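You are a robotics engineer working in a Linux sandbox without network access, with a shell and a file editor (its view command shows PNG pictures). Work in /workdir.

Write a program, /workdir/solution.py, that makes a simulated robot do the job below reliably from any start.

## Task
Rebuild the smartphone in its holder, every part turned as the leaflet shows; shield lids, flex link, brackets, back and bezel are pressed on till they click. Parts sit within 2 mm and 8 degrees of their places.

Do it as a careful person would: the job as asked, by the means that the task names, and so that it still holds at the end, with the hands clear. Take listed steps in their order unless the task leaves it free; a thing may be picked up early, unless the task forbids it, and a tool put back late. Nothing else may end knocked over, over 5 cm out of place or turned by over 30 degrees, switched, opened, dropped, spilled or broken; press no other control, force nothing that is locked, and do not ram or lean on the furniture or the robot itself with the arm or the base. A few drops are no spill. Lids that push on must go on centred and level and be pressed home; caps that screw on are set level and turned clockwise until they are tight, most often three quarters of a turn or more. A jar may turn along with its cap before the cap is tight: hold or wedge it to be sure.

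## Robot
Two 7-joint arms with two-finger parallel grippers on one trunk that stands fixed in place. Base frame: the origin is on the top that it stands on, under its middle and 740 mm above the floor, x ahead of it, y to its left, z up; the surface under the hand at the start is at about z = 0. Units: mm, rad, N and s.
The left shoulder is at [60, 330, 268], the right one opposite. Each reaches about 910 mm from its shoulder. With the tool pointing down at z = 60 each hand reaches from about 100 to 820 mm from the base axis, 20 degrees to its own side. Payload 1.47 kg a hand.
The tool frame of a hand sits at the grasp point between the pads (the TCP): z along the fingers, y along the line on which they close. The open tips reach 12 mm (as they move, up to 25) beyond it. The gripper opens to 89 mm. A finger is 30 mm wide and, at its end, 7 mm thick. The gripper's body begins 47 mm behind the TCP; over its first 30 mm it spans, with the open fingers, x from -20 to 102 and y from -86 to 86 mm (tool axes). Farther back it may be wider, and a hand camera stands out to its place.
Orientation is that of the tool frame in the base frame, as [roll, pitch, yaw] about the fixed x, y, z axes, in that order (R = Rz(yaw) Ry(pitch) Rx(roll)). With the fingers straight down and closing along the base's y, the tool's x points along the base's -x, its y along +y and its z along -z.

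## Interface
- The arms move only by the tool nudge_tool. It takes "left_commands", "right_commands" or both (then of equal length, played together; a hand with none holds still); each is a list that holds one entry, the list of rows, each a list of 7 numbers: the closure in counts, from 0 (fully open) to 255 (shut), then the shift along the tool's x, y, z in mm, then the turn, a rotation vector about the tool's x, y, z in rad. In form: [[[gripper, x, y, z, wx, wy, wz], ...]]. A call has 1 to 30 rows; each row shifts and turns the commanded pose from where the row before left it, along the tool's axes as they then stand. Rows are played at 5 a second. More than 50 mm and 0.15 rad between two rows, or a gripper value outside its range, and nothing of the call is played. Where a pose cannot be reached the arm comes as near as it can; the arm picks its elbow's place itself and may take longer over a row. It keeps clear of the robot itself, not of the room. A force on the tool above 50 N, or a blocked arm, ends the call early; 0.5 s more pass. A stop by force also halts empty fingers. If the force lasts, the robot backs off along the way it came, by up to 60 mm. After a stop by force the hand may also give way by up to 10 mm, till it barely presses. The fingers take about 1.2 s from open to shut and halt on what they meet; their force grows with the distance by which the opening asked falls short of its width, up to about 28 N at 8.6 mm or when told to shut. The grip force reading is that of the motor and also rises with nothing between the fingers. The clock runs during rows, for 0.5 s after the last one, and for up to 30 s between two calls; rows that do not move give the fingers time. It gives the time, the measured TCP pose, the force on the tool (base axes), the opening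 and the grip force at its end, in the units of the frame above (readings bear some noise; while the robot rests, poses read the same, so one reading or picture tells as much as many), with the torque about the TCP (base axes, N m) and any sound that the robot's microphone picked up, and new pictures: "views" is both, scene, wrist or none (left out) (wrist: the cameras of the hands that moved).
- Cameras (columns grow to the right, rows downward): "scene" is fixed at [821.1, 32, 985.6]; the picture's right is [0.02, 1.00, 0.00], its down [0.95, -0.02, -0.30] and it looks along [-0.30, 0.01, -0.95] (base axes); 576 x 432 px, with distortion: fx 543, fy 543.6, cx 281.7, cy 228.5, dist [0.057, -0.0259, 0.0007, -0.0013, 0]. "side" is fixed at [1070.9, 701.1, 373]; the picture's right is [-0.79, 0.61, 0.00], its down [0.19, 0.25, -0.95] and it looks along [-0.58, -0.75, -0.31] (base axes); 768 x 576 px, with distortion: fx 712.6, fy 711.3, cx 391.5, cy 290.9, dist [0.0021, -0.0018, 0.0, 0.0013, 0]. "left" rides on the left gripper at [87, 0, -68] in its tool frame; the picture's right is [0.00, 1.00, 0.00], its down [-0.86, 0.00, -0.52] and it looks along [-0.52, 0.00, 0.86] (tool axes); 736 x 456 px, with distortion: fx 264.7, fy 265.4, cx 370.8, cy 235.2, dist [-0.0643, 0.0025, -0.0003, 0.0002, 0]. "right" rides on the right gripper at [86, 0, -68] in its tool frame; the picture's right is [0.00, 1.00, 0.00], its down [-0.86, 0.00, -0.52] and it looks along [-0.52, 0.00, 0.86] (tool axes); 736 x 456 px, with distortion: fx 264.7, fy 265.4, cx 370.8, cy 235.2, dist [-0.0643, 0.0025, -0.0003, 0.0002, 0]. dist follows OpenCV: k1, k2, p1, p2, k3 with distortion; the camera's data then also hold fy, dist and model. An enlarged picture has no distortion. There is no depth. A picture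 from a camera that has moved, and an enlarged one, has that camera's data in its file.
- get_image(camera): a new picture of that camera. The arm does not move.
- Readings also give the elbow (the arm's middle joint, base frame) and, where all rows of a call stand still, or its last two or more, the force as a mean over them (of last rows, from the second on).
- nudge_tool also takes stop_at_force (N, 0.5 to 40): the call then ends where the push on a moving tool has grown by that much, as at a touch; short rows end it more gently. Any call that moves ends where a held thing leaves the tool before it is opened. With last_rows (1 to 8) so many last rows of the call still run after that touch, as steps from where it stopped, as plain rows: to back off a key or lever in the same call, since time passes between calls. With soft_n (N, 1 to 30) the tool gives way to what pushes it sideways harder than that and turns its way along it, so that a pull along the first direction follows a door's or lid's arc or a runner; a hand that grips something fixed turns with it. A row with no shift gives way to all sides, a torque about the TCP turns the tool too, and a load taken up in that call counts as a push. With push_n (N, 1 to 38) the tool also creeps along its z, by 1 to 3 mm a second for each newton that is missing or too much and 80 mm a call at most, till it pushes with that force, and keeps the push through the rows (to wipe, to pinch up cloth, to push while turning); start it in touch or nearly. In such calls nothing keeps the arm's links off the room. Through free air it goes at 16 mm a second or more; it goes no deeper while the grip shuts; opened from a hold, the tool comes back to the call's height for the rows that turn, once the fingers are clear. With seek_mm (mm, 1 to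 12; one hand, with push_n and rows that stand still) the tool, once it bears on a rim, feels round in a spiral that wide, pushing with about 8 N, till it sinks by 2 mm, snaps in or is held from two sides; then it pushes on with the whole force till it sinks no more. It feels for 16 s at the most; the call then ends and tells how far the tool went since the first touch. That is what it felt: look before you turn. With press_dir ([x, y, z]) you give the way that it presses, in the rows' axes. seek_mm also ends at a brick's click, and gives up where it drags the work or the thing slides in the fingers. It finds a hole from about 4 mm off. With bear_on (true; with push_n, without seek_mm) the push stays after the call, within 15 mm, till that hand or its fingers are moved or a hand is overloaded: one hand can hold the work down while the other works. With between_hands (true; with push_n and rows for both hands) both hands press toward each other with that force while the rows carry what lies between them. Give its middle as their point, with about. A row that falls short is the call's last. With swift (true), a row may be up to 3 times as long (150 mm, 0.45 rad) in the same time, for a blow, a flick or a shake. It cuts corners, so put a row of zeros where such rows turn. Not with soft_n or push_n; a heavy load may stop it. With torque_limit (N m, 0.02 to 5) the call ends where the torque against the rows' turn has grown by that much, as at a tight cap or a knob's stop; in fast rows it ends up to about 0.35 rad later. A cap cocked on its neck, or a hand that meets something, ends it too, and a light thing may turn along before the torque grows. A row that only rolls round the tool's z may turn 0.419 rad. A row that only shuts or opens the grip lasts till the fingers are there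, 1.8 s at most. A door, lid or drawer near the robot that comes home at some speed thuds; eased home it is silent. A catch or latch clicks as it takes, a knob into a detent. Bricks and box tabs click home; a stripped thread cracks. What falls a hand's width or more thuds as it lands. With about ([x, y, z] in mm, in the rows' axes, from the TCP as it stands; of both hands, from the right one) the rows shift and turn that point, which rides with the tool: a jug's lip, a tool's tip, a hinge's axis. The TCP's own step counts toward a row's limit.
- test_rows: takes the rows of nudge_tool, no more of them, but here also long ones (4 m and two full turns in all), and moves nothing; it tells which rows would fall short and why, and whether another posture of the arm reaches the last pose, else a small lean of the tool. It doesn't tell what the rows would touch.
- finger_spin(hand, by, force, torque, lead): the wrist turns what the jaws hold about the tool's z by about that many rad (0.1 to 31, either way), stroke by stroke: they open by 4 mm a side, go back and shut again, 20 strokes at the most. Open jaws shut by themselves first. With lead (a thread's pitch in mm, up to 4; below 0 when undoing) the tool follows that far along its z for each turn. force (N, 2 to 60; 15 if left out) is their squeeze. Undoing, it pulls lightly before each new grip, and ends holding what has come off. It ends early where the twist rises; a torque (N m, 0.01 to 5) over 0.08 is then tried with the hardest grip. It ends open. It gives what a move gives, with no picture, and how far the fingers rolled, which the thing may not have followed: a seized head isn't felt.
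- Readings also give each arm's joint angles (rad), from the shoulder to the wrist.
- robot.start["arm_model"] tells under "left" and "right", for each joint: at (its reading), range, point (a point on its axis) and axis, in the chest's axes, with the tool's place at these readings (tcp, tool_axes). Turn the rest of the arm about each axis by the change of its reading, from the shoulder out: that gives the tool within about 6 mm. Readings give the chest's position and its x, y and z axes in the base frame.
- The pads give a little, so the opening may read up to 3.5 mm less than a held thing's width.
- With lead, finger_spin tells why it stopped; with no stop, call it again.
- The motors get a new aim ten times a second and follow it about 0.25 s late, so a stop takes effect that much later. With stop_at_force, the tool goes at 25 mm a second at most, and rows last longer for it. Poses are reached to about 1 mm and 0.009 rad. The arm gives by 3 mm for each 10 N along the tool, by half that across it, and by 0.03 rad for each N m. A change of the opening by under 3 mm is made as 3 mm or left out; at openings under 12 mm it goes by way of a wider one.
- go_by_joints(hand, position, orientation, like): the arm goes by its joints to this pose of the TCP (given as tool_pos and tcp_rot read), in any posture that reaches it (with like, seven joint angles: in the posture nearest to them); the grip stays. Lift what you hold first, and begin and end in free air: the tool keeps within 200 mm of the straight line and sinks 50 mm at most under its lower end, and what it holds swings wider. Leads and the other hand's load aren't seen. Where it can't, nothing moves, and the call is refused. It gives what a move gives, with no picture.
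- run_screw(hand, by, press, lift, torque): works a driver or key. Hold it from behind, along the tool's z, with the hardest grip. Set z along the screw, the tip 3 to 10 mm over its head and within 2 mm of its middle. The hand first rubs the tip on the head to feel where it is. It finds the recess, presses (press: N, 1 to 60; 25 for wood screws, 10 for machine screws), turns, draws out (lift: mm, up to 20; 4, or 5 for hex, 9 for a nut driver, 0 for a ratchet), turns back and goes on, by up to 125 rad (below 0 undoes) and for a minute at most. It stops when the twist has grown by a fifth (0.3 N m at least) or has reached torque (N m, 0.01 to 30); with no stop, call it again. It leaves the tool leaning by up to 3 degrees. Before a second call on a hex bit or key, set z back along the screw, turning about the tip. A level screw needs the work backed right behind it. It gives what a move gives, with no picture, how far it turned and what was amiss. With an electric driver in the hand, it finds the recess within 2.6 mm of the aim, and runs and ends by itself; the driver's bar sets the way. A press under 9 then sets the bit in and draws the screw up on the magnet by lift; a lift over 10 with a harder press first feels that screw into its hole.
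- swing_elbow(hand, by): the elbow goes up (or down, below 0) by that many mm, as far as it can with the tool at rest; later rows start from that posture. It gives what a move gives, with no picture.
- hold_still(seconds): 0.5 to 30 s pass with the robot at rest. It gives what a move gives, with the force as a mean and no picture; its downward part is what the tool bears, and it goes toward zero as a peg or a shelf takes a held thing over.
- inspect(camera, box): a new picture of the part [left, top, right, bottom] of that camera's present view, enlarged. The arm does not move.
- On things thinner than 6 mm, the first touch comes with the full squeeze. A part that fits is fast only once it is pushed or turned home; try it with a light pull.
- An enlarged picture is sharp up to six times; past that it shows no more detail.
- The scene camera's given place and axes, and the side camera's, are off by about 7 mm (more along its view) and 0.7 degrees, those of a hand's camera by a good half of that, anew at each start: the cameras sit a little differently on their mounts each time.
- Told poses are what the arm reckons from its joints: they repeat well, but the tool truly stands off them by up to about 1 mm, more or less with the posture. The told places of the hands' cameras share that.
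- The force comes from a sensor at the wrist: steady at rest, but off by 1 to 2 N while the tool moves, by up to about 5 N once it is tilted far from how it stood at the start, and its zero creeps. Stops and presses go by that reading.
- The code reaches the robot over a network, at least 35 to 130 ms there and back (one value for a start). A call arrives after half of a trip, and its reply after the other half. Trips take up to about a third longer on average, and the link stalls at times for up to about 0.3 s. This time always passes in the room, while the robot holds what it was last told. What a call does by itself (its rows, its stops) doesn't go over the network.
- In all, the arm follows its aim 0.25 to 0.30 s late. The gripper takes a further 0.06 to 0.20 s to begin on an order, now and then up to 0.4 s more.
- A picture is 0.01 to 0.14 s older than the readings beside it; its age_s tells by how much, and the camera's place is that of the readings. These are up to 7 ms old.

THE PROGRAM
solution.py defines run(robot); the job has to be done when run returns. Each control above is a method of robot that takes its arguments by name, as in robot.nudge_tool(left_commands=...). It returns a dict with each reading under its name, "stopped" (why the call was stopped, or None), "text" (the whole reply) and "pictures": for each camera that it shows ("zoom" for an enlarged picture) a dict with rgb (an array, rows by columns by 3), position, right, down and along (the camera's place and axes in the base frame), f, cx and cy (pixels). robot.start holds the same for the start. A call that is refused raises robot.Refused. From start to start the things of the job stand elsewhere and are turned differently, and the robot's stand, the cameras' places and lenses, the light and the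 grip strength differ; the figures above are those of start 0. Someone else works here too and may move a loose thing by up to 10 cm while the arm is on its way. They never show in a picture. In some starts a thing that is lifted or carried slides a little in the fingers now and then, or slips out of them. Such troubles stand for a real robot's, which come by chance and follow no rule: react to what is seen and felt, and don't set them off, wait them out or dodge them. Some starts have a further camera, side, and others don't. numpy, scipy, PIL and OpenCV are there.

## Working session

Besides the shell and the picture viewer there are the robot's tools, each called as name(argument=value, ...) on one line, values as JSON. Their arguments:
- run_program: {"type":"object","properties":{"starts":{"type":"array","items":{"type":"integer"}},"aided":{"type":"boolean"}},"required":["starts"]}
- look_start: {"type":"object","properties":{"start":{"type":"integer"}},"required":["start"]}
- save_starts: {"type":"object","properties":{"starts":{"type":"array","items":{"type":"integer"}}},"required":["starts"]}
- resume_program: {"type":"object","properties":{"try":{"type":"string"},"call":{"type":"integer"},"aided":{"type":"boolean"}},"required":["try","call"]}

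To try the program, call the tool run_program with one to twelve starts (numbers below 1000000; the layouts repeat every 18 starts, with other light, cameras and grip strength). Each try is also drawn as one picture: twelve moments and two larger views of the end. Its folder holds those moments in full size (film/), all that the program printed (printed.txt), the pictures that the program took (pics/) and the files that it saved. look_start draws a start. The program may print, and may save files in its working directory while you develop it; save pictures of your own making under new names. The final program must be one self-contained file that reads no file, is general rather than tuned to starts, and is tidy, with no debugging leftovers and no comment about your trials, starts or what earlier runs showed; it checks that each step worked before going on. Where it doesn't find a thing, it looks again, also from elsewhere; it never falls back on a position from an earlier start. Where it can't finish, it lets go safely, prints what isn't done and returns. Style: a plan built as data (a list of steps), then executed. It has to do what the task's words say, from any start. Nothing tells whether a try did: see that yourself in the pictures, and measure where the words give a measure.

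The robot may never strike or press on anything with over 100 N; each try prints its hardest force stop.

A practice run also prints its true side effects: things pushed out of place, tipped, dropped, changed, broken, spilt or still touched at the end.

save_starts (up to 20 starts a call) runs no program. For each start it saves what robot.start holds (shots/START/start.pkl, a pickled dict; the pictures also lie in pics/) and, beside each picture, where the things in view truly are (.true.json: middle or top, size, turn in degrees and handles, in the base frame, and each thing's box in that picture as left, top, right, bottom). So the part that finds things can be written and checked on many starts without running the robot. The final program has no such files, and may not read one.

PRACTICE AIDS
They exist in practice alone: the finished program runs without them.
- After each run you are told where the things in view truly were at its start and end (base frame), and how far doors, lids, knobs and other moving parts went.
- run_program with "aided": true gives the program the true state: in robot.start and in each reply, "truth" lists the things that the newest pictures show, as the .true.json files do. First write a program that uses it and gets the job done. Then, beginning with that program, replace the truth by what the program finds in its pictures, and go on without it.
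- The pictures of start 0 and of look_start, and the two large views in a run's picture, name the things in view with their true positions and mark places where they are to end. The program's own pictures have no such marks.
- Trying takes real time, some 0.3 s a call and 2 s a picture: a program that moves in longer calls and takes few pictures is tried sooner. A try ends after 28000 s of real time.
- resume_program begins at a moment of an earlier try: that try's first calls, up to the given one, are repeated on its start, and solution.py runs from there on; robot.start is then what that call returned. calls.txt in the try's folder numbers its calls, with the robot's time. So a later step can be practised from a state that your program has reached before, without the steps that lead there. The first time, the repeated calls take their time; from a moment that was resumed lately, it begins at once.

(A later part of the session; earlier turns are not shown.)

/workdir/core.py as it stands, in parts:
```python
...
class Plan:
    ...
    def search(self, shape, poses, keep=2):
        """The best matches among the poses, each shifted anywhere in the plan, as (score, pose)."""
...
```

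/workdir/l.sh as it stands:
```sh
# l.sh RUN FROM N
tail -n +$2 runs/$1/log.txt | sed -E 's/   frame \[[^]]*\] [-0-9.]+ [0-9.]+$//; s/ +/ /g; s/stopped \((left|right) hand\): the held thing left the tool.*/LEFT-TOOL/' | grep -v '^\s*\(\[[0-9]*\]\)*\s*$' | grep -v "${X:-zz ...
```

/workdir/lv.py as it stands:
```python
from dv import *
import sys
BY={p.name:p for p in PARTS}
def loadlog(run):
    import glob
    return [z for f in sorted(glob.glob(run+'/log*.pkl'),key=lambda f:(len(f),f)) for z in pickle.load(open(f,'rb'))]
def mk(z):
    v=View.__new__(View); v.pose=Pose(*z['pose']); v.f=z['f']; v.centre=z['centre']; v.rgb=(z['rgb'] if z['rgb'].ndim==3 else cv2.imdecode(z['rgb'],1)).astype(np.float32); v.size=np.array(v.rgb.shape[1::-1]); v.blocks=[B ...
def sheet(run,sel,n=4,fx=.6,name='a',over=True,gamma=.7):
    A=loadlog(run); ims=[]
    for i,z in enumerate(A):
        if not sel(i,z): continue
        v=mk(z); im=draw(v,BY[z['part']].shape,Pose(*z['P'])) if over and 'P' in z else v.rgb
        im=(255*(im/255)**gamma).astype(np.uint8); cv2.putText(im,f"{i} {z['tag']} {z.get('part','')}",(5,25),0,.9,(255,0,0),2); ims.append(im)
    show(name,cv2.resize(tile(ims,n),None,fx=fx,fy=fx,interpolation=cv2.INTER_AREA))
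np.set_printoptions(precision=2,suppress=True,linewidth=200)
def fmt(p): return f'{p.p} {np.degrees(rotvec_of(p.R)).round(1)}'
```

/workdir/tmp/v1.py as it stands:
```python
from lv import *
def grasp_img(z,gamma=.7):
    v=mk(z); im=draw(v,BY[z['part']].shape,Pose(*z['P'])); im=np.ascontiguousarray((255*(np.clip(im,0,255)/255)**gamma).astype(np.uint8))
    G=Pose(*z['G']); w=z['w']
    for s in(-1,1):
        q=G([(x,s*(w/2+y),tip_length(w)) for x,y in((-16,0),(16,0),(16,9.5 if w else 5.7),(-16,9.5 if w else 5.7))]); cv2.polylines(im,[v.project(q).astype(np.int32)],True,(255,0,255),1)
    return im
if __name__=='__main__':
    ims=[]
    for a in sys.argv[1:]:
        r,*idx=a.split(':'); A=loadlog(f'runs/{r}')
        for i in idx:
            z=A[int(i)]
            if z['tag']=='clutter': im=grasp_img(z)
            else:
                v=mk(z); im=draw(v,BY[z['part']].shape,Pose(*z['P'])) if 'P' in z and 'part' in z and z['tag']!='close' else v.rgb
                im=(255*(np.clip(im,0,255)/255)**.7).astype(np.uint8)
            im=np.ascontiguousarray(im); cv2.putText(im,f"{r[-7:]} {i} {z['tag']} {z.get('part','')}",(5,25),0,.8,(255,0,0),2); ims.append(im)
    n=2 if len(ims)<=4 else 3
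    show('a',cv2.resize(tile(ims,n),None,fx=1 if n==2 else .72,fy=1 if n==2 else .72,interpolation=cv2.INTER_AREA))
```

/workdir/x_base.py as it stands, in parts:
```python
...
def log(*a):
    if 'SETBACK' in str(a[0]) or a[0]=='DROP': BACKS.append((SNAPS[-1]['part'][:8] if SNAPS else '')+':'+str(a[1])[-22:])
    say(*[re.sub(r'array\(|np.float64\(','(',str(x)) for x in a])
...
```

```bash
cd /workdir && export W=200 X='steer \|resight\|depth err\|held \['; echo ---0 earpiece; sh l.sh 040_start0 42 26; echo ---8 jack; sh l.sh 040_start8 345 18; echo ---5 lid;  sh l.sh 040_start5 805 22
```

```text
---0 earpiece
[43]DROP earpiece 0.95 [22.09 61.04 20.08]
SETBACK dropped for practice
== earpiece 300.4
[44] truth [474.0, 38.0, 9.0] tilt 90 yaw 90.0
comb [514.17 26.98 4.61] [(([472., 39., 7.]), 103, 0.99, 0.0), (([472., 39., 7.]), 77, 0.99, 0.0), (([517., 25., 36.]), 179, 0.84, 0.0), (([517., 25., 36.]), 179, 0.84, 0.0), (([476., 38., 19.]), 111,
[45][46][47] close earpiece [472.18 38.93 6.75] [('earpiece', ([474.17, 38.12, 8.88]), 90, (0.82), 0.0)]
 choose left costs [5.81, 17.16] 5.1 w 5.0 tool [ 1.22 23.5 14.52] [ 68.7 71.2 -72.6] seat False lift 0.0 0.0 tips False
[48][49] refit [-0.09 -0.2 0. ] 0.42
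SETBACK it is no longer there
== earpiece 355.3
[50][51][52] close earpiece [474.17 38.12 8.88] [('earpiece', ([474.37, 38.19, 9.31]), 90, (0.81), (0.05))]
 hopeless [16.48, 18.69]
SETBACK the fingers cannot get at it
== earpiece 380.3
[53][54][55] close earpiece [474.37 38.19 9.31] [('earpiece', ([473.99, 38.23, 8.58]), 93, (0.73), (0.05))]
 choose left costs [6.6, 20.03] 5.1 w 5.0 tool [ -0.71 22.95 -10.79] [ 68.4 -64.4 68.1] seat False lift 0.0 0.0 tips False
[56][57] refit [-0.26 0.02 0. ] 0.29
SETBACK it is no longer there
== earpiece 405.5
[58][59][60] close earpiece [473.99 38.23 8.58] [('earpiece', ([474.35, 38.23, 8.93]), 91, (0.85), (0.1))]
 hopeless [17.05, 19.73]
SETBACK the fingers cannot get at it
== earpiece 430.8
[61][62][63] close earpiece [474.35 38.23 8.93] [('earpiece', ([474.05, 37.98, 17.76]), 93, (0.36), (0.1))]
[64]comb [474.35 38.23 4.61] [(([473., 39., 6.]), 80, 0.98, (0.1)), (([473., 39., 6.]), 99, 0.98, (0.1)), (([473., 39., 6.]), 100, 0.94, (0.1)), (([515., 25., 36.]), 178, 0.84, (0.0)), (([515., 25., 3
[65][66][67] close earpiece [473.04 38.62 5.93] [('earpiece', ([474.06, 38.19, 17.28]), 90, (0.32), (0.1))]
---8 jack
 aside 6.85 [606.19 94.44 33.82] [176.3 -36.4 0. ] [-0. -0. 0.]
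 down True [ 0.11 -0.34 -1.32] [-0.4 0.1 1.6] [ 0.39 0.66 0.02 1.7 -0.02 0.78 0.02]
== headphone jack 1704.0
[255] truth [617.0, 91.0, 7.0] tilt 0 yaw 155.0
[256] close headphone jack [617.21 89.68 9.96] [('headphone', ([616.53, 90.84, 7.34]), 0, (0.98), (0.0))]
 choose left costs [0.0, -3.0] 2.13 w 16 tool [ 3. -0. 27.15] [180. -0. 0.] seat True lift 2.1 -inf tips False
[257][258] refit [-0.17 0.15 -0. ] 1.0
 touch True 0.11 [-0.4 0.1 1.7]
[259] refit [ 0.35 -0.12 0. ] 1.0
 shut 16.1 16.7 [ 0.3 -0.1 -0.7]
[260]DROP headphone jack 0.8 [ -7.56 -39.37 20.07]
SETBACK dropped for practice
== headphone jack 1735.0
[261] truth [532.0, -1.0, 19.0] tilt 180 yaw -77.0
comb [522.47 -27.2 4.61] [(([504., -52., 34.]), 169, 0.8, 0.0), (([496., -36., 19.]), 102, 0.8, 0.0), (([501., -52., 22.]), 169, 0.78, 0.0), (([501., -41., 19.]), 90, 0.77, 0.0), (([501., -41., 19.]),
[262][263][264] close headphone jack [495.57 -35.65 19.11] [('headphone', ([507.41, -33.82, 31.91]), 26, (0.3), (0.0))]
[265][266][267] close headphone jack [503.68 -52.3 33.91] [('headphone', ([508.4 , -34.32, 34.27]), 0, (0.24), (0.0))]
[268][269][270] close headphone jack [501.17 -41.37 18.73] [('headphone', ([502.7 , -52.65, 28.6 ]), 180, (0.4), 0.0)]
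---5 lid
== small shield lid 2656.7
[450] truth [615.0, -78.0, 11.0] tilt 61 yaw 78.0
[451] close small shield lid [611.24 -83.54 14.34] []
[452] close small shield lid [611.24 -83.54 14.34] [('small shi', ([613.96, -80.64, 9.92]), 91, (0.39), 0.0)]
[453][454] close small shield lid [604.86 240.87 14.79] []
[455] close small shield lid [604.86 240.87 14.79] [('small shi', ([605.29, 244.84, 12.74]), 169, (0.14), 0.0)]
[456][457] close small shield lid [ 530.45 -108.66 14.77] []
[458] close small shield lid [ 530.45 -108.66 14.77] []
[459]survey -29.01817000350238 53 [('large shi', ([611., -27.]), 0.9)]
[463][464] close small shield lid [ 501.63 -658.07 14.56] []
[465] close small shield lid [ 501.63 -658.07 14.56] [('small shi', ([ 510.9 , -639.51, 18.31]), 176, (0.14), 0.0)]
[466][467] close small shield lid [ 686.68 -503.63 14.51] []
[468] close small shield lid [ 686.68 -503.63 14.51] [('small shi', ([ 695.18, -508.45, 4.97]), 174, (0.13), 0.0)]
[469][470] close small shield lid [614.82 -78.29 13.82] []
[471] close small shield lid [614.82 -78.29 13.82] [('small shi', ([613.93, -80.89, 10.37]), 94, (0.44), 0.0)]
[472][473] close small shield lid [609.32 -24.51 16.72] [('large shi', ([610.16, -25.76, 14.37]), 0, (0.72), (0.0))]
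[474] close small shield lid [609.32 -24.51 16.72] [('large shi', ([610.22, -25.78, 14.56]), 0, (0.68), (0.0))]
[475][476] close small shield lid [ 397. -562.11 14.52] []
[477] close small shield lid [ 397. -562.11 14.52] [('small shi', ([ 409.35, -556.54, 23.82]), 170, (0.18), 0.0)]
[478]comb [533. 85.57 4.49] [(([513., 64., 18.]), 90, 0.89, 0.0), (([513., 64., 18.]), 90, 0.89, 0.0), (([516., 64., 18.]), 88, 0.87, 0.0), (([516., 64., 18.]), 92, 0.87, 0.0), (([519., 64., 34.]), 89
[479][480] close small shield lid [513.47 64.2 17.83] [('small shi', ([500.74, 68.32, 13.63]), 0, (0.0), (0.0))]
[481] close small shield lid [513.47 64.2 17.83] [('small shi', ([500.74, 68.32, 13.63]), 0, (0.0), (0.0))]
```

```bash
cd /workdir && grep -n "clutter\|^\[4[5-9]\]" runs/040_start0/log.txt | head -3 >/dev/null; PYTHONPATH=$PYTHONPATH:. python tmp/v1.py 040_start0:46:48:49 040_start8:261 040_start5:451:452 040_start11:292:294:295; grep -n "frame \[" runs/040_start5/log.txt | awk -F'frame ' '{print $1, $2}' | awk '{ if ($0 ~ /\[ *-?[0-9.]+ +-?[1-9]/) print }' | cut -c1-120 | head
```

```text
952:  on  [-2.48 37.4  -1.03] [-178.7   -0.8   -1.8] 0.87
```

View /workdir/tmp/a.png

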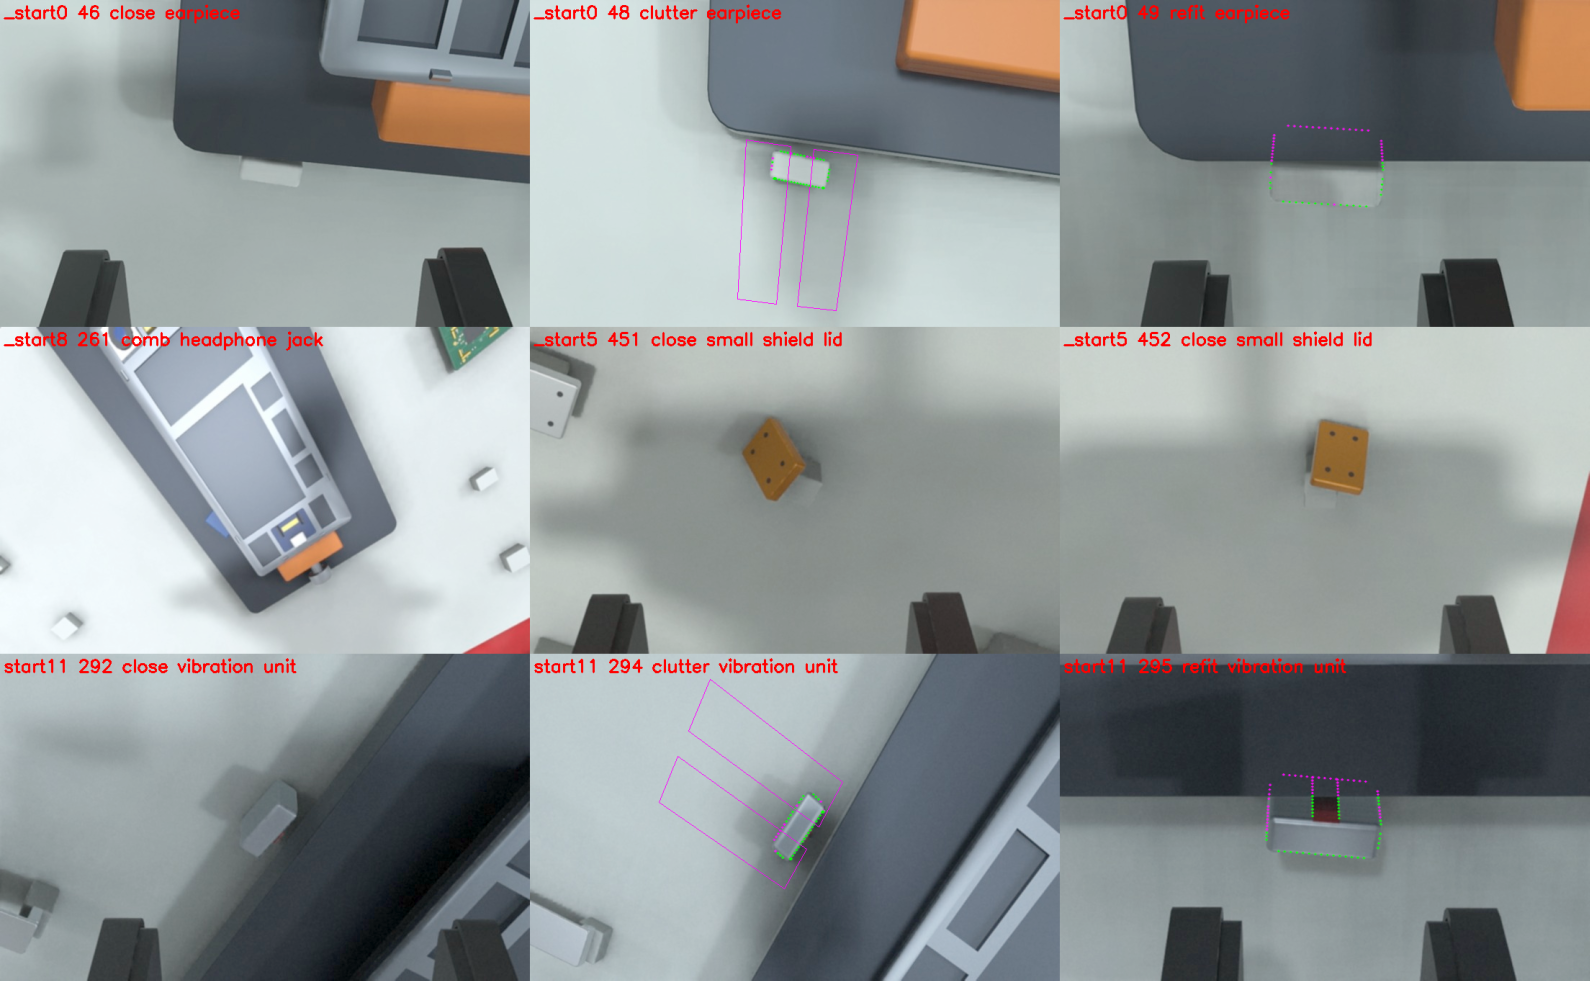

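```bash
cd /workdir && python - <<'E'
import re,glob
for r in sorted(glob.glob('runs/040*')):
    for n,l in enumerate(open(r+'/log.txt')):
        m=re.search(r'   frame \[([^\]]*)\] (\S+) (\S+)',l)
        if m:
            v=[float(x) for x in m[1].split()]
            if max(abs(v[0]),abs(v[1]))>1.3 and float(m[3])>.6: print(r[5:],n+1,v,m[2],m[3])
        if 'holder' in l and n>8: print(r[5:],n+1,l[:150].strip())
E
export W=200 X='steer \|resight\|depth err\|held \['; echo; grep -n "aside\|down True\|down False\|swept\|truth \[6[01]" runs/040_start5/log.txt | cut -c1-170 | head -40
```

```text
040_start5 435 [336]holder [532.88  86.13  30.  ] [ -0.   -0.  -96.3] [532.7   85.64  29.66] [ -0.   -0.  -96.1] 0.97

129: aside 7.29 [ 494.38 -203.35   30.9 ] [178.2  25.5   0. ] [-0. -0.  0.]
130:  down True [ 0.32  0.15 -0.3 ] [-1.3 -0.2  2.3] [ 0.28  0.3   0.    2.31  0.    0.54 -0.01]
280: aside 8.57 [590.82 178.    29.6 ] [ 73.  -88.6  52.6] [18.84 96.17  0.  ]
281:  down True [ 0.68 -0.4   2.1 ] [-1.  -0.7  2.7] [-0.16  0.94  0.04  1.56  1.1   1.47 -2.53]
282:  swept None
284:[267] truth [601.0, 213.0, 7.0] tilt 0 yaw 79.0
328:[285] truth [607.0, 156.0, 7.0] tilt 180 yaw 157.0
337: aside 8.21 [603.85 178.67  29.49] [ 73.2 -88.5  52.8] [18.31 96.27  0.  ]
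339:  down True [-0.65 -0.17  1.91] [-3.1 -0.2  5.6] [-0.12  0.97 -0.01  1.51  1.14  1.5  -2.51]
340:  swept None
342:[294] truth [615.0, 228.0, 7.0] tilt 0 yaw 7.0
418: aside 9.65 [602.99 176.99  30.1 ] [ 73.2 -88.5  52.8] [18.31 96.27  0.  ]
420:  down True [ 0.11 -0.39  0.3 ] [-4.5 -0.7  7. ] [-0.12  0.97 -0.    1.51  1.14  1.49 -2.51]
421:  swept None
423:[328] truth [613.0, 220.0, 7.0] tilt 0 yaw 169.0
564: aside 6.71 [567.36 346.19  31.16] [180.    2.9   0. ] [-0. -0.  0.]
565:  down True [ 0.14 -0.09  0.04] [-1.   0.5  3.1] [-0.04  0.43  0.    2.09 -0.    0.62  0.  ]
616: aside 7.17 [ 497.49 -232.42   29.01] [178.9  19.6   0. ] [-0. -0.  0.]
617:  down True [0.11 0.32 0.09] [-1.6  0.4  1.7] [ 0.23  0.29 -0.01  2.33  0.01  0.52 -0.01]
806:[450] truth [615.0, -78.0, 11.0] tilt 61 yaw 78.0
```

```bash
cd /workdir && export W=220 X='steer \|resight'; sh l.sh 040_start5 394 45; grep -n "TEXT" runs/040_start5/log.txt | grep -v "snap\|grown by" | cut -c1-200 | head
```

```text
== charging board 1755.2
[307] truth [546.0, 240.0, 16.0] tilt 0 yaw 90.0
[308] close charging board [545.91 240.18 16.31] [('charging ', ([545.63, 240.14, 16.52]), 0, (0.92), (0.0))]
 choose left costs [2.59, -0.61] 1.97 w 22 tool [ 0. 7.5 25.32] [ 127.3 -127.3 -0. ] seat True lift 1.8 -inf tips False
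[309][310] refit [ 0.08 0.23 -0. ] 1.0
 touch True -0.07 [-1.1 0.8 2.7]
 depth error 0.48
[311] refit [-0.04 -0.34 -0. ] 0.94
 shut 22.0 18.0 [-0.5 0.5 0.2]
 held [-0.03 0.06 0.01] [ 0.27 -0.86 -0.1 ] 0.86 22.0
[312]DROP charging board 0.49 [-97.39 -31.28 36.65]
SETBACK dropped for practice
== charging board 1789.8
[313] truth [520.0, 224.0, 7.0] tilt 170 yaw 177.0
comb [512.04 182.23 4.49] [(([530., 116., 35.]), 87, 0.57, 0.0), (([538., 115., 35.]), 87, 0.5, 0.0), (([547., 113., 35.]), 87, 0.43, 0.0), (([528., 110., 19.]), 88, 0.42, 0.0), (([547., 108., 19.]), 88, 0.4, 0.0)]
[314][315][316] close charging board [530.09 115.6 35.35] [('charging ', ([519.28, 115.11, 34.88]), 89, (0.23), 0.0)]
[317][318][319] close charging board [546.54 112.58 35.44] [('charging ', ([539.77, 112.92, 34.81]), 92, (0.12), 0.0)]
[320][321][322] close charging board [ 504.05 -649.42 16.58] []
[323][324][325] close charging board [520.56 222.35 8.05] [('charging ', ([520.52, 223.98, 7.06]), 173, (0.51), 0.0)]
 choose left costs [0.43] 0.43 w 22.0 tool [ 0.14 -12.6 -19.02] [ -4.9 -5.5 -89.9] seat False lift 0.0 0.0 tips True
[326][327] refit [ 0.02 0.82 -0. ] 0.74
 touch True 1.51 [-0.9 0.9 2.9]
 depth error 0.04
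 shut 22.0 17.8 [-0.2 0.7 0.3]
 aside 9.65 [602.99 176.99 30.1 ] [ 73.2 -88.5 52.8] [18.31 96.27 0. ]
 false touch 7.9 0.1
 down True [ 0.11 -0.39 0.3 ] [-4.5 -0.7 7. ] [-0.12 0.97 -0. 1.51 1.14 1.49 -2.51]
 swept None
== charging board 1930.9
[328] truth [613.0, 220.0, 7.0] tilt 0 yaw 169.0
comb [609.11 206.35 4.49] [(([613., 220., 8.]), 0, 0.8, (0.0)), (([613., 220., 8.]), 14, 0.79, (0.0)), (([613., 220., 8.]), 0, 0.79, (0.0)), (([613., 220., 8.]), 0, 0.79, (0.0)), (([578., 116., 37.]), 88, 0.53, 0.0)]
[329][330] close charging board [613.08 219.78 8.44] [('charging ', ([612.96, 219.85, 7.61]), 0, (0.89), (0.0))]
 choose left costs [2.6, -3.0] 1.97 w 22 tool [ 0. 7.5 25.32] [127.3 127.3 0. ] seat True lift 1.8 -inf tips False
[331][332] refit [-0.19 -0.28 -0. ] 0.95
 touch True -0.17 [-0.8 0.6 2.6]
 depth error 0.46
[333] refit [ 0.27 0.17 -0. ] 0.96
 shut 22.0 17.5 [-0.4 0.4 0.1]
 held [ 0.11 -0.04 0. ] [-0. -0.01 0.12] 0.94 22.0
[334] held [ 0.02 0.08 -0. ] [-0.1 -0.49 -0. ] 0.92 22.0
[336]holder [532.88 86.13 30. ] [ -0. -0. -96.3] [532.7 85.64 29.66] [ -0. -0. -96.1] 0.97
[337] held [ 0.02 0.1 -0.01] [-0.1 -0.58 0.02] 0.92 22.0
 steered [-0.1 0.07 3.69] [ 0.2 0.5 -0.1]
 down [-0.08 0.17 2.29] 0.2 2.5
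 seen [-0.06 0.01 2.38] 0.07
```

```bash
cd /workdir && export W=200 X='steer \|resight\|depth err\|held \['; echo --16 charging; sh l.sh 040_start16 197 16; echo --16 flex; sh l.sh 040_start16 673 30;  echo --9 bracket; sh l.sh 040_start9 681 10
```

```text
--16 charging
[108]DROP charging board 0.68 [ 40.15 -57.64 21.61]
SETBACK dropped for practice
== charging board 676.3
[109] truth [544.0, 210.0, 14.0] tilt 58 yaw 94.0
comb [542.88 190.27 4.58] [(([484., 165., 20.]), 94, 0.79, 0.0), (([489., 166., 36.]), 94, 0.68, 0.0), (([520., 181., 19.]), 90, 0.59, 0.0), (([469., 182., 19.]), 89, 0.56, 0.0), (([476., 182., 35.]),
[110][111][112] close charging board [483.54 165.47 19.52] [('black bra', ([476.8 , 152.16, 31.89]), 21, (0.17), (0.0)), ('charging ', ([477.6 , 171.32, 28.55]), 17, (0.06), (0.0))]
[113][114][115] close charging board [520.35 181.37 19.46] [('charging ', ([522.64, 173.63, 31.84]), 173, (0.26), 0.0), ('black bra', ([500.78, 172.59, 30.79]), 18, (0.16), (0.0))]
[116][117][118] close charging board [509.08 121.33 34.13] [('charging ', ([519.32, 122.54, 37.82]), 90, (0.25), 0.0)]
[119][120][121] close charging board [475.9 181.66 35.42] [('charging ', ([500.66, 174.45, 30.63]), 0, (0.35), (0.0)), ('black bra', ([457.55, 179.28, 41.09]), 90, (0.2), 0.0)]
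[122]comb [542.88 190.27 4.58] [(([544., 127., 21.]), 173, 0.69, 0.0), (([541., 146., 18.]), 172, 0.64, 0.0), (([543., 151., 34.]), 167, 0.57, 0.0), (([540., 127., 20.]), 170, 0.56, 0.0), (([544., 213
[123][124][125] close charging board [543.99 127.26 20.81] [('charging ', ([541. , 126.33, 30.13]), 0, (0.09), (0.0))]
[126][127][128] close charging board [540.98 145.86 17.6 ] [('charging ', ([540.61, 131.38, 30.52]), 0, (0.19), (0.0))]
[129][130][131] close charging board [544.07 212.66 7.4 ] [('charging ', ([544.06, 210.61, 13.05]), 51, (0.36), (0.0))]
[132][133][134] close charging board [544.01 174.79 37.15] [('charging ', ([538.88, 174.46, 32.27]), 180, (0.23), 0.0)]
[135]survey 190.27477386314368 69 [('ringer', ([603., 236.]), 0.97), ('silver br', ([465., 290.]), 0.91), ('black bra', ([401., 290.]), 0.77)]
[140][141][142] close charging board [546.22 204.61 16.41] [('charging ', ([544.27, 211.26, 13.13]), 47, (0.4), (0.0))]
--16 flex
[517]DROP flex link 0.38 [124.46 -3.66 21.29]
SETBACK dropped for practice
== flex link 3106.8
[518] truth [494.0, 280.0, 10.0] tilt 166 yaw -71.0
comb [488.3 274.93 4.58] [(([493., 280., 9.]), 169, 0.86, 0.0), (([495., 280., 8.]), 165, 0.79, 0.0), (([493., 280., 8.]), 173, 0.75, 0.0), (([493., 279., 8.]), 174, 0.64, 0.0), (([494., 280., 6.]), 0
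[519][520][521] close flex link [493.49 279.64 8.82] [('flex link', ([494.21, 279.73, 11.01]), 165, (0.84), 0.0)]
 choose left costs [2.63] 1.13 w 11.0 tool [ 5.44 -46.23 -21.5 ] [ 14.8 -6.8 -90.1] seat False lift 0.0 0.0 tips True
[522][523] refit [ 0.55 0.53 -0. ] 0.95
 above wanted 7.91
SETBACK the fingers met something
== flex link 3144.6
[524][525][526] close flex link [494.21 279.73 11.01] [('flex link', ([494.29, 279.7 , 10.92]), 165, (0.86), (0.05))]
 choose left costs [6.38, 4.45] SHOVE [510.87 270.42 29.99] [177.8 27.8 0. ] [497.14 313.27 29.99]
[527] shoved [-13.77 43.58 -0.62] -0.43 None
== flex link 3175.4
[528] truth [479.0, 314.0, 9.0] tilt 123 yaw -29.0
[529] close flex link [481.33 320.18 10.92] []
[530] close flex link [481.33 320.18 10.92] [('flex link', ([479.32, 313.76, 13.31]), 179, (0.28), (0.0))]
[531]comb [481.33 320.18 4.58] [(([481., 312., 6.]), 85, 0.66, (0.0)), (([476., 315., 8.]), 177, 0.53, (0.0)), (([478., 314., 6.]), 165, 0.47, (0.0)), (([476., 315., 7.]), 0, 0.44, (0.0)), (([492., 20
[532][533] close flex link [481.02 311.74 6.44] []
[534] close flex link [481.02 311.74 6.44] [('flex link', ([479.7 , 313.65, 13.53]), 176, (0.38), (0.0))]
[535][536] close flex link [479.97 360.52 15.28] []
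[537] close flex link [479.97 360.52 15.28] [('flex link', ([477.65, 314.12, 11.04]), 168, (0.34), (0.0))]
[538][539] close flex link [277.26 489.21 15.2 ] []
[540] close flex link [277.26 489.21 15.2 ] [('flex link', ([262.02, 473.06, 23.87]), 87, (0.1), (0.0))]
[541][542] close flex link [ 616.82 -630.05 14.98] []
[543] close flex link [ 616.82 -630.05 14.98] []
[544]comb [481.33 320.18 4.58] [(([479., 314., 6.]), 84, 0.72, (0.0)), (([461., 291., 6.]), 90, 0.54, (0.0)), (([479., 313., 7.]), 0, 0.34, (0.0))]
[545][546] close flex link [479.13 313.56 5.58] [('silver br', ([457.51, 297.78, 11.6 ]), 0, (0.45), (0.0))]
[547] close flex link [479.13 313.56 5.58] [('silver br', ([456.54, 294.62, 15.68]), 171, (0.61), (0.0)), ('flex link', ([479.6 , 313.56, 12.57]), 177, (0.37), (0.0))]
--9 bracket
SETBACK dropped for practice
== black bracket 1592.2
[270]comb [459.52 78.54 3.72] [(([460., 96., 7.]), 92, 0.7, 0.0), (([458., 96., 7.]), 87, 0.63, 0.0), (([488., -9., 7.]), 95, 0.58, 0.0), (([494., -5., 6.]), 85, 0.48, 0.0), (([456., 96., 7.]), 0, 0.4
[271][272][273] close black bracket [460.47 96.34 6.94] [('black bra', ([457.17, 96.11, 15.52]), 0, (0.29), (0.0))]
[274][275][276] close black bracket [488.17 -8.85 6.65] [('black bra', ([459.22, -14.05, 14.22]), 179, (-0.02), 0.0)]
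[277]comb [459.52 78.54 3.72] [(([461., 99., 6.]), 91, 0.66, 0.0), (([458., 97., 6.]), 88, 0.63, 0.0), (([464., 99., 7.]), 88, 0.56, 0.0), (([425., -3., 7.]), 0, 0.47, (0.0)), (([456., 96., 7.]), 0, 0
[278][279][280] close black bracket [460.56 98.89 6.26] [('black bra', ([457.32, 96.34, 15.99]), 0, (0.3), (0.0))]
[281][282][283] close black bracket [425.12 -2.84 7.13] [('black bra', ([424.83, -2.82, 6.26]), 177, (0.24), 0.0)]
[284]survey 78.53742876656712 60 [('silver br', ([467., 141.]), 0.98), ('black bra', ([457., 96.]), 0.46)]
 posture off [ 0.41 -0.04 0.26 2.44 0.01 0.74 0.95] [ 0.68 -0.04 0. 2.43 0. 0.75 0.95]
```

```bash
cd /workdir && PYTHONPATH=$PYTHONPATH:. python tmp/v1.py 040_start16:130:131:522:534 040_start9:270:272:273:282 040_start5:325; export W=200 X='steer \|resight\|depth err\|held \['; sh l.sh 040_start0 657 60
```

```text
SETBACK dropped for practice
== black bracket 2101.3
[354]comb [586.41 59.79 4.61] [(([596., 74., 10.]), 23, 0.9, (0.0)), (([597., 75., 18.]), 19, 0.88, (0.0)), (([597., 73., 18.]), 26, 0.86, (0.0)), (([597., 76., 10.]), 14, 0.84, (0.0)), (([596., 75., 
[355][356][357] close black bracket [596.12 74.32 9.71] [('black bra', ([596.59, 74.3 , 11.93]), 17, (0.55), (0.0))]
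 choose left costs [1.25] 1.25 w 13.7 tool [ 9.82 -1.62 25.1 ] [ -0.9 163. 5.9] seat False lift 0.0 0.0 tips False
[358][359] refit [1.09 2.62 0. ] 0.87
 shut 14.4 15.9 [-1. 0.1 0. ]
 aside 9.75 [590.2 131.57 34.66] [177.1 -32.1 0. ] [-0. -0. 0.]
 down True [ 0.4 -0.27 -4.46] [-1.8 0.4 2.3] [ 0.36 0.59 0. 1.83 0. 0.72 -0.01]
== black bracket 2161.4
[360][361] close black bracket [605.36 125.64 11.87] [('black bra', ([607.49, 124.72, 5.21]), 0, (0.87), (0.0))]
 choose left costs [0.0, -5.79] 0.89 w 59.4 tool [ 0. 4.5 22.79] [127.3 127.3 0. ] seat True lift 0.2 -inf tips False
[362][363] refit [ 1.23 1.59 -0. ] 0.73
 touch True 2.5 [-1.5 -0.2 2.1]
[364] refit [ 0.3 0.75 -0. ] 0.71
 shut 59.5 17.2 [-1.1 0. 0. ]
 steered [-0.11 0.1 3.58] [-0. 0. -0.1]
 down [-0.19 0.4 2.08] 0.43 1.8
 seen [-0.11 -0.07 2.2 ] 0.11
[369] seat black bracket [-0.95 2.6 0.33] [-2. -0. 0.2] 2.72 0.68
SETBACK it is not at its seat
== black bracket 2212.8
[370][371][372] close black bracket [630.58 12.58 33.4 ] [('black bra', ([627.69, 13.42, 33.49]), 0, (0.75), (0.0))]
 on frame [ 0.56 2.85 -0.02] [ 0.6 1.1 -179.9] 0.73
 choose left costs [0.17, -5.57] 0.89 w 59.4 tool [ 0. 4.5 22.79] [127.3 127.3 0. ] seat True lift 0.2 -inf tips False
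[373][374] refit [14.68 0.81 -0. ] 0.73
[375] refit [-14.75 0.34 0. ] 0.75
 shut 59.5 16.7 [-0.6 -0.2 0.5]
 steered [-0.01 -0.04 3.61] [ 0.5 -0. 0.1]
 down [-0.16 -0.09 -0.45] 0.17 2.3
[380] seat black bracket [-0.78 0.29 -0.42] [1.7 0.2 0.5] 0.83 0.73
 touch -0.75 [ 0.2 -0.2 2.5]
 press -0.03 [-3.1 2. 34.8] False 
SETBACK it did not go home
== black bracket 2297.4
[381][382][383] close black bracket [630.7 12.58 33.44] [('black bra', ([630.79, 12.4 , 37.44]), 179, (0.73), 0.0)]
 on frame [-0.13 -0.06 9.67] [-179.2 -0.2 0.2] 0.93
 choose left costs [0.69] 0.42 w 59.4 tool [ -0.04 -10.25 -17.27] [ -0.7 -0.5 -90. ] seat False lift 0.0 0.0 tips True
[384][385] refit [ 0.01 0.15 -0. ] 0.84
 shut 59.5 17.7 [-0.9 -0.3 0.3]
 aside 15.52 [637.51 128.54 27.69] [116.8 -51.2 84.3] [-66.46 72.02 0. ]
 down True [ 0.69 -0.24 5.81] [-0.7 -0.7 1.5] [ 0.93 0.88 -0.79 2.15 2.55 1.3 -2.47]
 swept None
== black bracket 2342.1
[386]comb [615.35 153.3 4.61] [(([618., 150., 9.]), 6, 0.96, (0.0)), (([617., 150., 7.]), 20, 0.94, (0.0)), (([618., 150., 8.]), 8, 0.93, (0.0)), (([618., 150., 9.]), 0, 0.91, (0.0)), (([618., 150., 9
[387][388] close black bracket [617.84 150.31 9.05] [('black bra', ([616.8 , 149.81, 2.93]), 0, (0.62), (0.0))]
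[389] close black bracket [617.84 150.31 9.05] [('black bra', ([617.38, 150.5 , 7.04]), 179, (0.81), 0.0)]
[391] seat front camera [-0.18 -0.13 -0.1 ] [ 1.1 -0.5 1. ] 0.27 0.96
 seat wide camera [-0.38 -0.02 -0.14] [0.4 3.5 0. ] 0.39 0.94
 seat main camera [ 0.33 0.07 -0.21] [-0.7 -2.2 -0.2] 0.37 0.88
 seat charging board [-0.14 0.1 -0.08] [-0.7 -0.7 1.1] 0.3 0.7
 seat headphone jack [ 0.22 0.02 -0.06] [-0.7 -1.4 -0.1] 0.24 0.96
 seat ringer [ 0. 0.06 -0.09] [-0.6 -0.4 0.2] 0.14 0.95
 seat vibration unit [-0.47 0.22 0.22] [ 3.9 -2.6 0.9] 0.59 0.84
 seat antenna [ 0.34 -0.12 -0.03] [-0.4 -1.9 -0.3] 0.39 0.97
 seat fingerprint sensor [-0.2 -0.14 0.03] [-0.4 0. -0.5] 0.24 0.96
 seat main board [-0.23 0.28 -0.09] [-0.2 -0. 0. ] 0.29 0.9
 seat battery [ 0.07 -0.12 -0.12] [ 0.4 -0.7 0. ] 0.38 0.93
== black bracket 2371.6
[392][393] close black bracket [617.38 150.5 7.04] [('black bra', ([616.55, 149.74, 3.01]), 0, (0.64), (0.0))]
```

View /workdir/tmp/a.png

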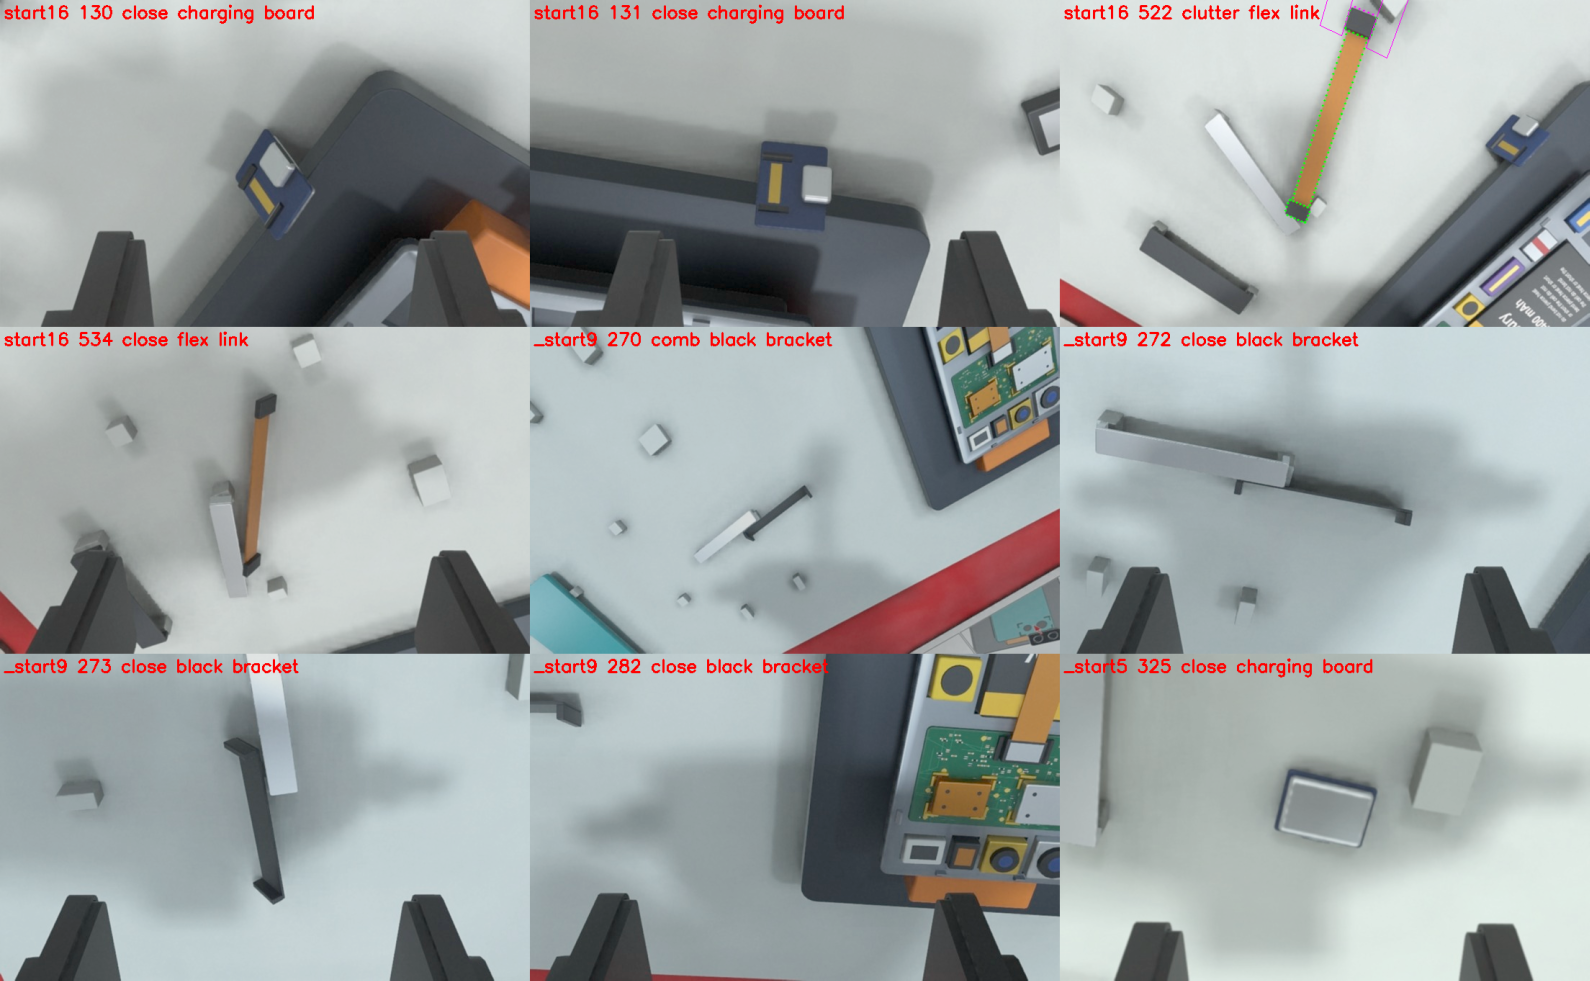

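```bash
cd /workdir && for s in 15 9 1 13 7; do echo "-- $s"; awk '/== bezel/{f=1} f' runs/040_start$s/log.txt | grep "choose\|touch True\|depth err\|shut\|limit\|left the tool\|close bezel.*bezel\|swept" | sed -E 's/\[[0-9]+\]//g; s/ +/ /g; s/stopped in row (.) .*left the tool.*/LEFT \1/; s/stopped in row (.) .*limit at ([0-9]+).*/F\2/; s/close bezel \[[^]]*\]//; s/choose (left|right) costs \[[^]]*\] [0-9.]+/\n  /; s/seat (True|False) lift.*tips//; s/touch True/T/; s/depth error/D/; s/TEXT [0-9.]+//' | tr '\n' ' ' | sed 's/   /\n/g' | cut -c1-260; echo; done; export W=200 X='resight'; sh l.sh 040_start15 128 22
```

```text
-- 15
  [('bezel', ([595.26, 429.64, 14.58]), 179, (0.66), 0.0)]

w 33.0 tool [ 0.05 10.19 -21.26] [ 0.3 -0.5 90. ]  True  T 0.68 [-0.3 -0.3 3.6]  D 0.25  shut 32.8 17.9 [ 0.3 -0.3 1. ]  swept None
[('bezel', ([541.05, 532.49, 5.75]), 179, (0.83), 0.0)]

w 33.0 tool [ 0.16 9.81 -21.33] [-0.7 0.1 90. ]  True  T 0.55 [-0.1 -0.6 3.7]  D -0.55
F50  shut 31.3 0.1 [0.9 0.1 4.4]
[('bezel', ([541.57, 533.07, 5.61]), 180, (0.8), (0.05))]

w 33.0 tool [ -0.07 9.9 -20.85] [-0.1 0.4 90. ]  True  T 0.5 [-1. 0.9 3.5]  D -1.04  shut 32.8 15.0 [-0.4 -0.3 3.9]
LEFT 3
[('bezel', ([538.75, 531.96, 5.76]), 179, (0.76), (0.1))]

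w 17.0 tool [ 10. 0.35 -20.72] [ 0.9 -0. 0. ]  True  T 0.52 [-0.3 -1.4 3.5]  D -1.97
F50  shut 14.5 0.0 [ 1.7 -0.5 4.4]
[('bezel', ([535.19, 533.1 , 5.92]), 179, (0.89), (0.1))]

w 33.0 tool [ -0.05 11.16 -20.51] [-0.6 0.8 90. ]  True  T 0.11 [ 0.3 -2.4 3.3]  D -1.01  shut 31.3 1.1 [ 0. -1.1 6.7]
[('bezel', ([536.09, 534.46, 5.61]), 179, (0.76), 0.15000000000000002)]  choose left costs [6.17, 6.16] SHOVE [542.15 518.87 29.23] [176.9 33.2 0. ] [536.35 533.78 29.23]
[('bezel', ([531.07, 548.04, 6.65]), 177, (0.69), (0.0))]

w 33.0 tool [ 1.15 -11.88 -19.27] [ 1.7 -3.3 -89.9]  True  T 0.19 [ 0.4 -0.8 3. ]  D -1.1  shut 30.9 0.1 [ 0. -0.9 7.2]
[('bezel', ([531.78, 547.41, 5.7 ]), 179, (0.66), (0.05))]

w 17.0 tool [ 1.37 -0.2 -20.86] [-0.5 0.3 0. ]  False  T 0.59 [-0.5 -1.1 3.4]  D -1.9  shut 15.1 0.0 [ 1.9 -0.5 4.7]
[('bezel', ([531.56, 550.3 , 6.31]), 169, (0.5), (0.1))]
[('bezel', ([531.27, 550.21, 5.71]), 165, (0.67), (0.1))]

w 33.0 tool [ -1.44 -4.17 -22.14] [ 8.6 14.5 -88.9]  True  T 3.36 [ 1. -0.5 3.5]  D -1.19  shut 32.8 17.5 [-3.3 -3.1 6.6]  swept None
[('bezel', ([545.56, 522.56, 5.62]), 180, (0.82), 0.0)]

w 33.0 tool [ 0.14 10.06 -20.22] [-0.2 -0.4 90. ]  True  T 0.32 [-0.1 -0.9 3.5]  D -1.38
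LEFT 1  shut 30.9 0.1 [ 1.4 -0.5 2.6] 

-- 9
  [('bezel', ([595.08, 346.18, 13.88]), 0, (0.34), (0.0))]
[('bezel', ([595.09, 330.65, 13.99]), 179, (0.68), 0.0)]

w 33.0 tool [ 0.04 10.21 -21.26] [ 0.3 -0.5 90. ]  True  T 0.29 [-2.1 0.5 2.7]  D 0.47  shut 32.9 17.2 [-0.8 0.5 0.2]  swept None
[('bezel', ([579.28, 92.5 , 5.05]), 0, (0.74), (0.0))]

w 33 tool [ 0. 0. 23.94] [ 127.3 -127.3 -0. ]  False  T 0.25 [-1.6 0.7 2.7]  D -0.11  shut 32.9 15.9 [-1.2 0.8 2.7]
[('bezel', ([425.51, -6.18, 17.83]), 87, (0.16), 0.0)]
[('bezel', ([419.86, -15.54, 6.85]), 180, (-0.08), 0.0)]
[('bezel', ([458.42, 85.05, 6.24]), 176, (0.22), 0.0)]
[('bezel', ([458.06, 117.77, 20.18]), 91, (0.38), 0.0)]
[('bezel', ([569.05, -93.62, 10.07]), 0, (0.0), (0.0))]
[('bezel', ([510.95, -51.3 , 39.42]), 178, (0.64), 0.0)]

w 33.0 tool [ -0.1 -10.39 -21.17] [ -1. -0.6 -90. ]  True  D -0.44
LEFT 1  shut 30.8 0.0 [-0.1 -0.3 0.4]
[('bezel', ([509.17, -53.53, 39.26]), 180, (0.61), (0.05))]

w 33.0 tool [ -0.07 -10.07 -20.77] [ -0.3 -0. -90. ]  True  D -1.06  shut 32.4 16.2 [0.3 0.1 4. ]
LEFT 3
[('bezel', ([507.14, -56.07, 39.22]), 179, (0.65), (0.05))]

w 17.0 tool [ 10.12 -0.02 -20.86] [-0.1 -0.3 -0. ]  True  D -1.88
LEFT 1  shut 14.8 0.0 [ 0.7 -1. 2.7]
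[('bezel', ([499.74, -47.82, 39.64]), 179, (0.56), (0.0))]

w 17.0 tool [-10.19 0.2 -20.8 ] [ 0.8 -0.8 180. ]  True  D -0.13
LEFT 1  shut 15.1 0.0 [-0.4 -0.1 0.9]
[('bezel', ([496.75, -43.84, 37.9 ]), 179, (0.61), (0.05))]

w 17.0 tool [ 9.64 0.14 -21.02] [ 0.4 0.9 -0. ]  True  D -2.06  shut 15.6 0.6 [ 1. -1. 4.3]
[('bezel', ([497.44, -44.25, 37.45]), 179, (0.62), (0.1))]

w 33.0 tool [ -0.18 -13.08 -19.63] [ -3.7 -2.9 -90. ]  True
[('bezel', ([497.72, -45.19, 38.69]), 178, (0.46), 0.15000000000000002)]
[('bezel', ([497.92, -45.05, 39.84]), 179, (0.63), 0.15000000000000002)]
[('bezel', ([ 467.21, -136.6 , 3.12]), 173, (0.01), (0.0))]
[('bezel', ([456.26, 76.88, 25.45]), 87, (0.34), (0.0))]
[('bezel', ([450.26, 106.94, 18.92]), 89, (0.16), (0.0))]
[('bezel', ([ 565.82, -111.48, 18.49]), 179, (0.15), (0.0))]
[('bezel', ([497.79, -45.11, 39.67]), 179, (0.57), 0.15000000000000002)]
[('bezel', ([ 400.82, -100.73, 15.28]), 180, (-0.08), (0.0))]
[('bezel', ([497.8 , -45.39, 39.3 ]), 177, (0.63), 0.15000000000000002)]
[('bezel', ([ 409.8 , -108.27, 18.24]), 177, (0.22), (0.0))]
[('bezel', ([587.23, 333.89, 19.06]), 90, (0.14), (0.0))]
[('bezel', ([497.54, -44.33, 37.63]), 178, (0.59), (0.045))]

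w 17.0 tool [ 10.39 -0.02 -20.89] [-0.1 -1. -0. ]  True  D -1.69
LEFT 1  shut 15.1 0.0 [-0.9 0.4 1. ]
[('bezel', ([497.42, -43.88, 36.8 ]), 177, (0.45), (0.06))]
[('bezel', ([497.57, -43.76, 37.81]), 179, (0.67), (0.06))]  choose left costs [12.01, 11.47] SHOVE [488.92 -70.58 61.43] [165. -72. 0.] [500.64 -59.7 61.43] 

-- 1
  [('bezel', ([594.97, 330.16, 14.47]), 0, (0.78), (0.0))]

w 17 tool [ 0. 0. 24.46] [ 0. 180. 0.]  False  T 0.31 [-1.2 -0.1 2.1]  D -0.24  shut 17.2 16.4 [-1.1 -0.3 -0.6]
[('bezel', ([577.77, 220.68, 5.82]), 3, (0.6), (0.0))]

w 17 tool [ 0. 0. 24.46] [ 0. 180. 0.]  False  T 0.94 [-2.1 -0.3 1.4]  D -0.11  shut 14.7 0.9 [-2.2 -0.2 3.7]
[('bezel', ([577.96, 220.76, 5.64]), 0, (0.88), (0.05))]

w 17 tool [ 0. 0. 23.96] [180. -0. 0.]  False  T 0.16 [-1.1 0.2 1.8]  D -0.92  shut 16.7 15.9 [-1.6 0. 2.2] 

-- 13
  [('bezel', ([595.46, 330.68, 13.97]), 179, (0.66), 0.0)]

w 33.0 tool [ -0.08 -10.34 -21.19] [ -0.8 -0.5 -90. ]  True  T 0.54 [ 0.8 -0.8 1.7]  D 0.29  shut 32.7 17.9 [ 2. -0.8 -0.7]  swept None
[('bezel', ([579.46, 412.9 , 5.32]), 0, (0.81), (0.0))]

w 33 tool [ 0. 0. 23.94] [ 127.3 -127.3 -0. ]  False  T 0.12 [ 1.7 -0.8 1.8]  D -0.14  shut 32.7 17.6 [ 1.1 -0.8 2.4]
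[('bezel', ([561.58, 260.55, 5.36]), 1, (0.79), (0.0))]

w 17 tool [ 0. 0. 24.46] [ 0. 180. 0.]  False  T 0.57 [ 1. -0.8 1.9]  D -0.33  shut 17.3 16.2 [ 2.4 -3.1 2. ] 

-- 7
  [('bezel', ([594.17, 415.37, 13.85]), 21, (0.44), (0.0))]
[('bezel', ([594.13, 415.34, 10.99]), 0, (0.41), (0.0))]
[('bezel', ([594.14, 415.69, 13.7 ]), 22, (0.45), (0.0))]
[('bezel', ([428.79, 147.9 , 8.19]), 0, (0.02), (0.0))]
[('bezel', ([429.31, 148.64, 13.49]), 0, (0.12), (0.0))]
[('bezel', ([431.3 , 140.38, 31.31]), 175, (0.14), 0.0)]
[('bezel', ([593.81, 415.07, 10.6 ]), 0, (0.41), (0.0))]
[('bezel', ([594.04, 415.48, 13.81]), 24, (0.54), (0.0))]

w 17.0 tool [-9.64 -0.86 22.58] [-173.9 -0.7 -37.6]  False  T -0.8 [-0.5 0.7 2.6]  D -0.32  shut 17.0 17.9 [-2.4 2.1 1.2]
[('bezel', ([590.72, 494.06, 5.74]), 0, (0.83), (0.0))]

w 33 tool [ 0. 0. 23.94] [ 127.3 -127.3 -0. ]  False  T 0.15 [0.2 0.9 2.4]  D -0.07  shut 32.9 16.1 [0.4 0.7 3. ] 

[61] steer 0.93 [ 0. -0. -4.] [-3. 0. 0.] 
 steer 0.21 [-0. -0. -1.] [0. 0. 0.] 
 steer 0.7 [-0. -0. -0.] [ 2. -3. 0.] 
 steer 0.35 [ 0. -0. 0.] [0. 2. 0.] 
 steer 0.09 [-0. -0. 0.] [0. 0. 0.] 
 steered [-0.08 0.08 3.84] [ 0.5 -0.6 0.1]
 down [0.22 0.31 2.24] 0.32 1.8
 seen [0.32 0.27 2.2 ] 0.33
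 steer 0.41 [0. 0. 1.] [ 1. -1. -1.] 
 steer 0.51 [ 0. -0. 0.] [ 2. -1. 2.] 
 steer 0.99 [-0. -0. 0.] [-2. 4. -1.] 
 steer 0.62 [-0. 0. 0.] [ 1. -3. 0.] 
 steer 0.22 [-0. -0. 0.] [ 0. -1. 0.] 
 steered [-0.05 -0.21 3.77] [0.8 0.4 0.1]
 down [0.25 0.09 2.27] 0.25 2.2
 seen [-0.01 0.11 2.35] 0.12
 TEXT 435.2 stops so far: 1, the hardest at 133 N
 TEXT 435.2 stopped in row 1 (left hand): the force on the tool passed its limit at 133 N (the readings are from after the stop); the commanded pose is now the measured one
[63] seat wide camera [-0.16 0.14 -0.27] [0.9 0.5 0.7] 0.27 0.89
== main camera 441.5
[64] truth [421.0, -7.0, 7.0] tilt 0 yaw -31.0
[65] close main camera [419.88 -6.62 5.3 ] [('main came', ([420.87, -7.14, 7.67]), 0, (0.87), (0.0))]
```

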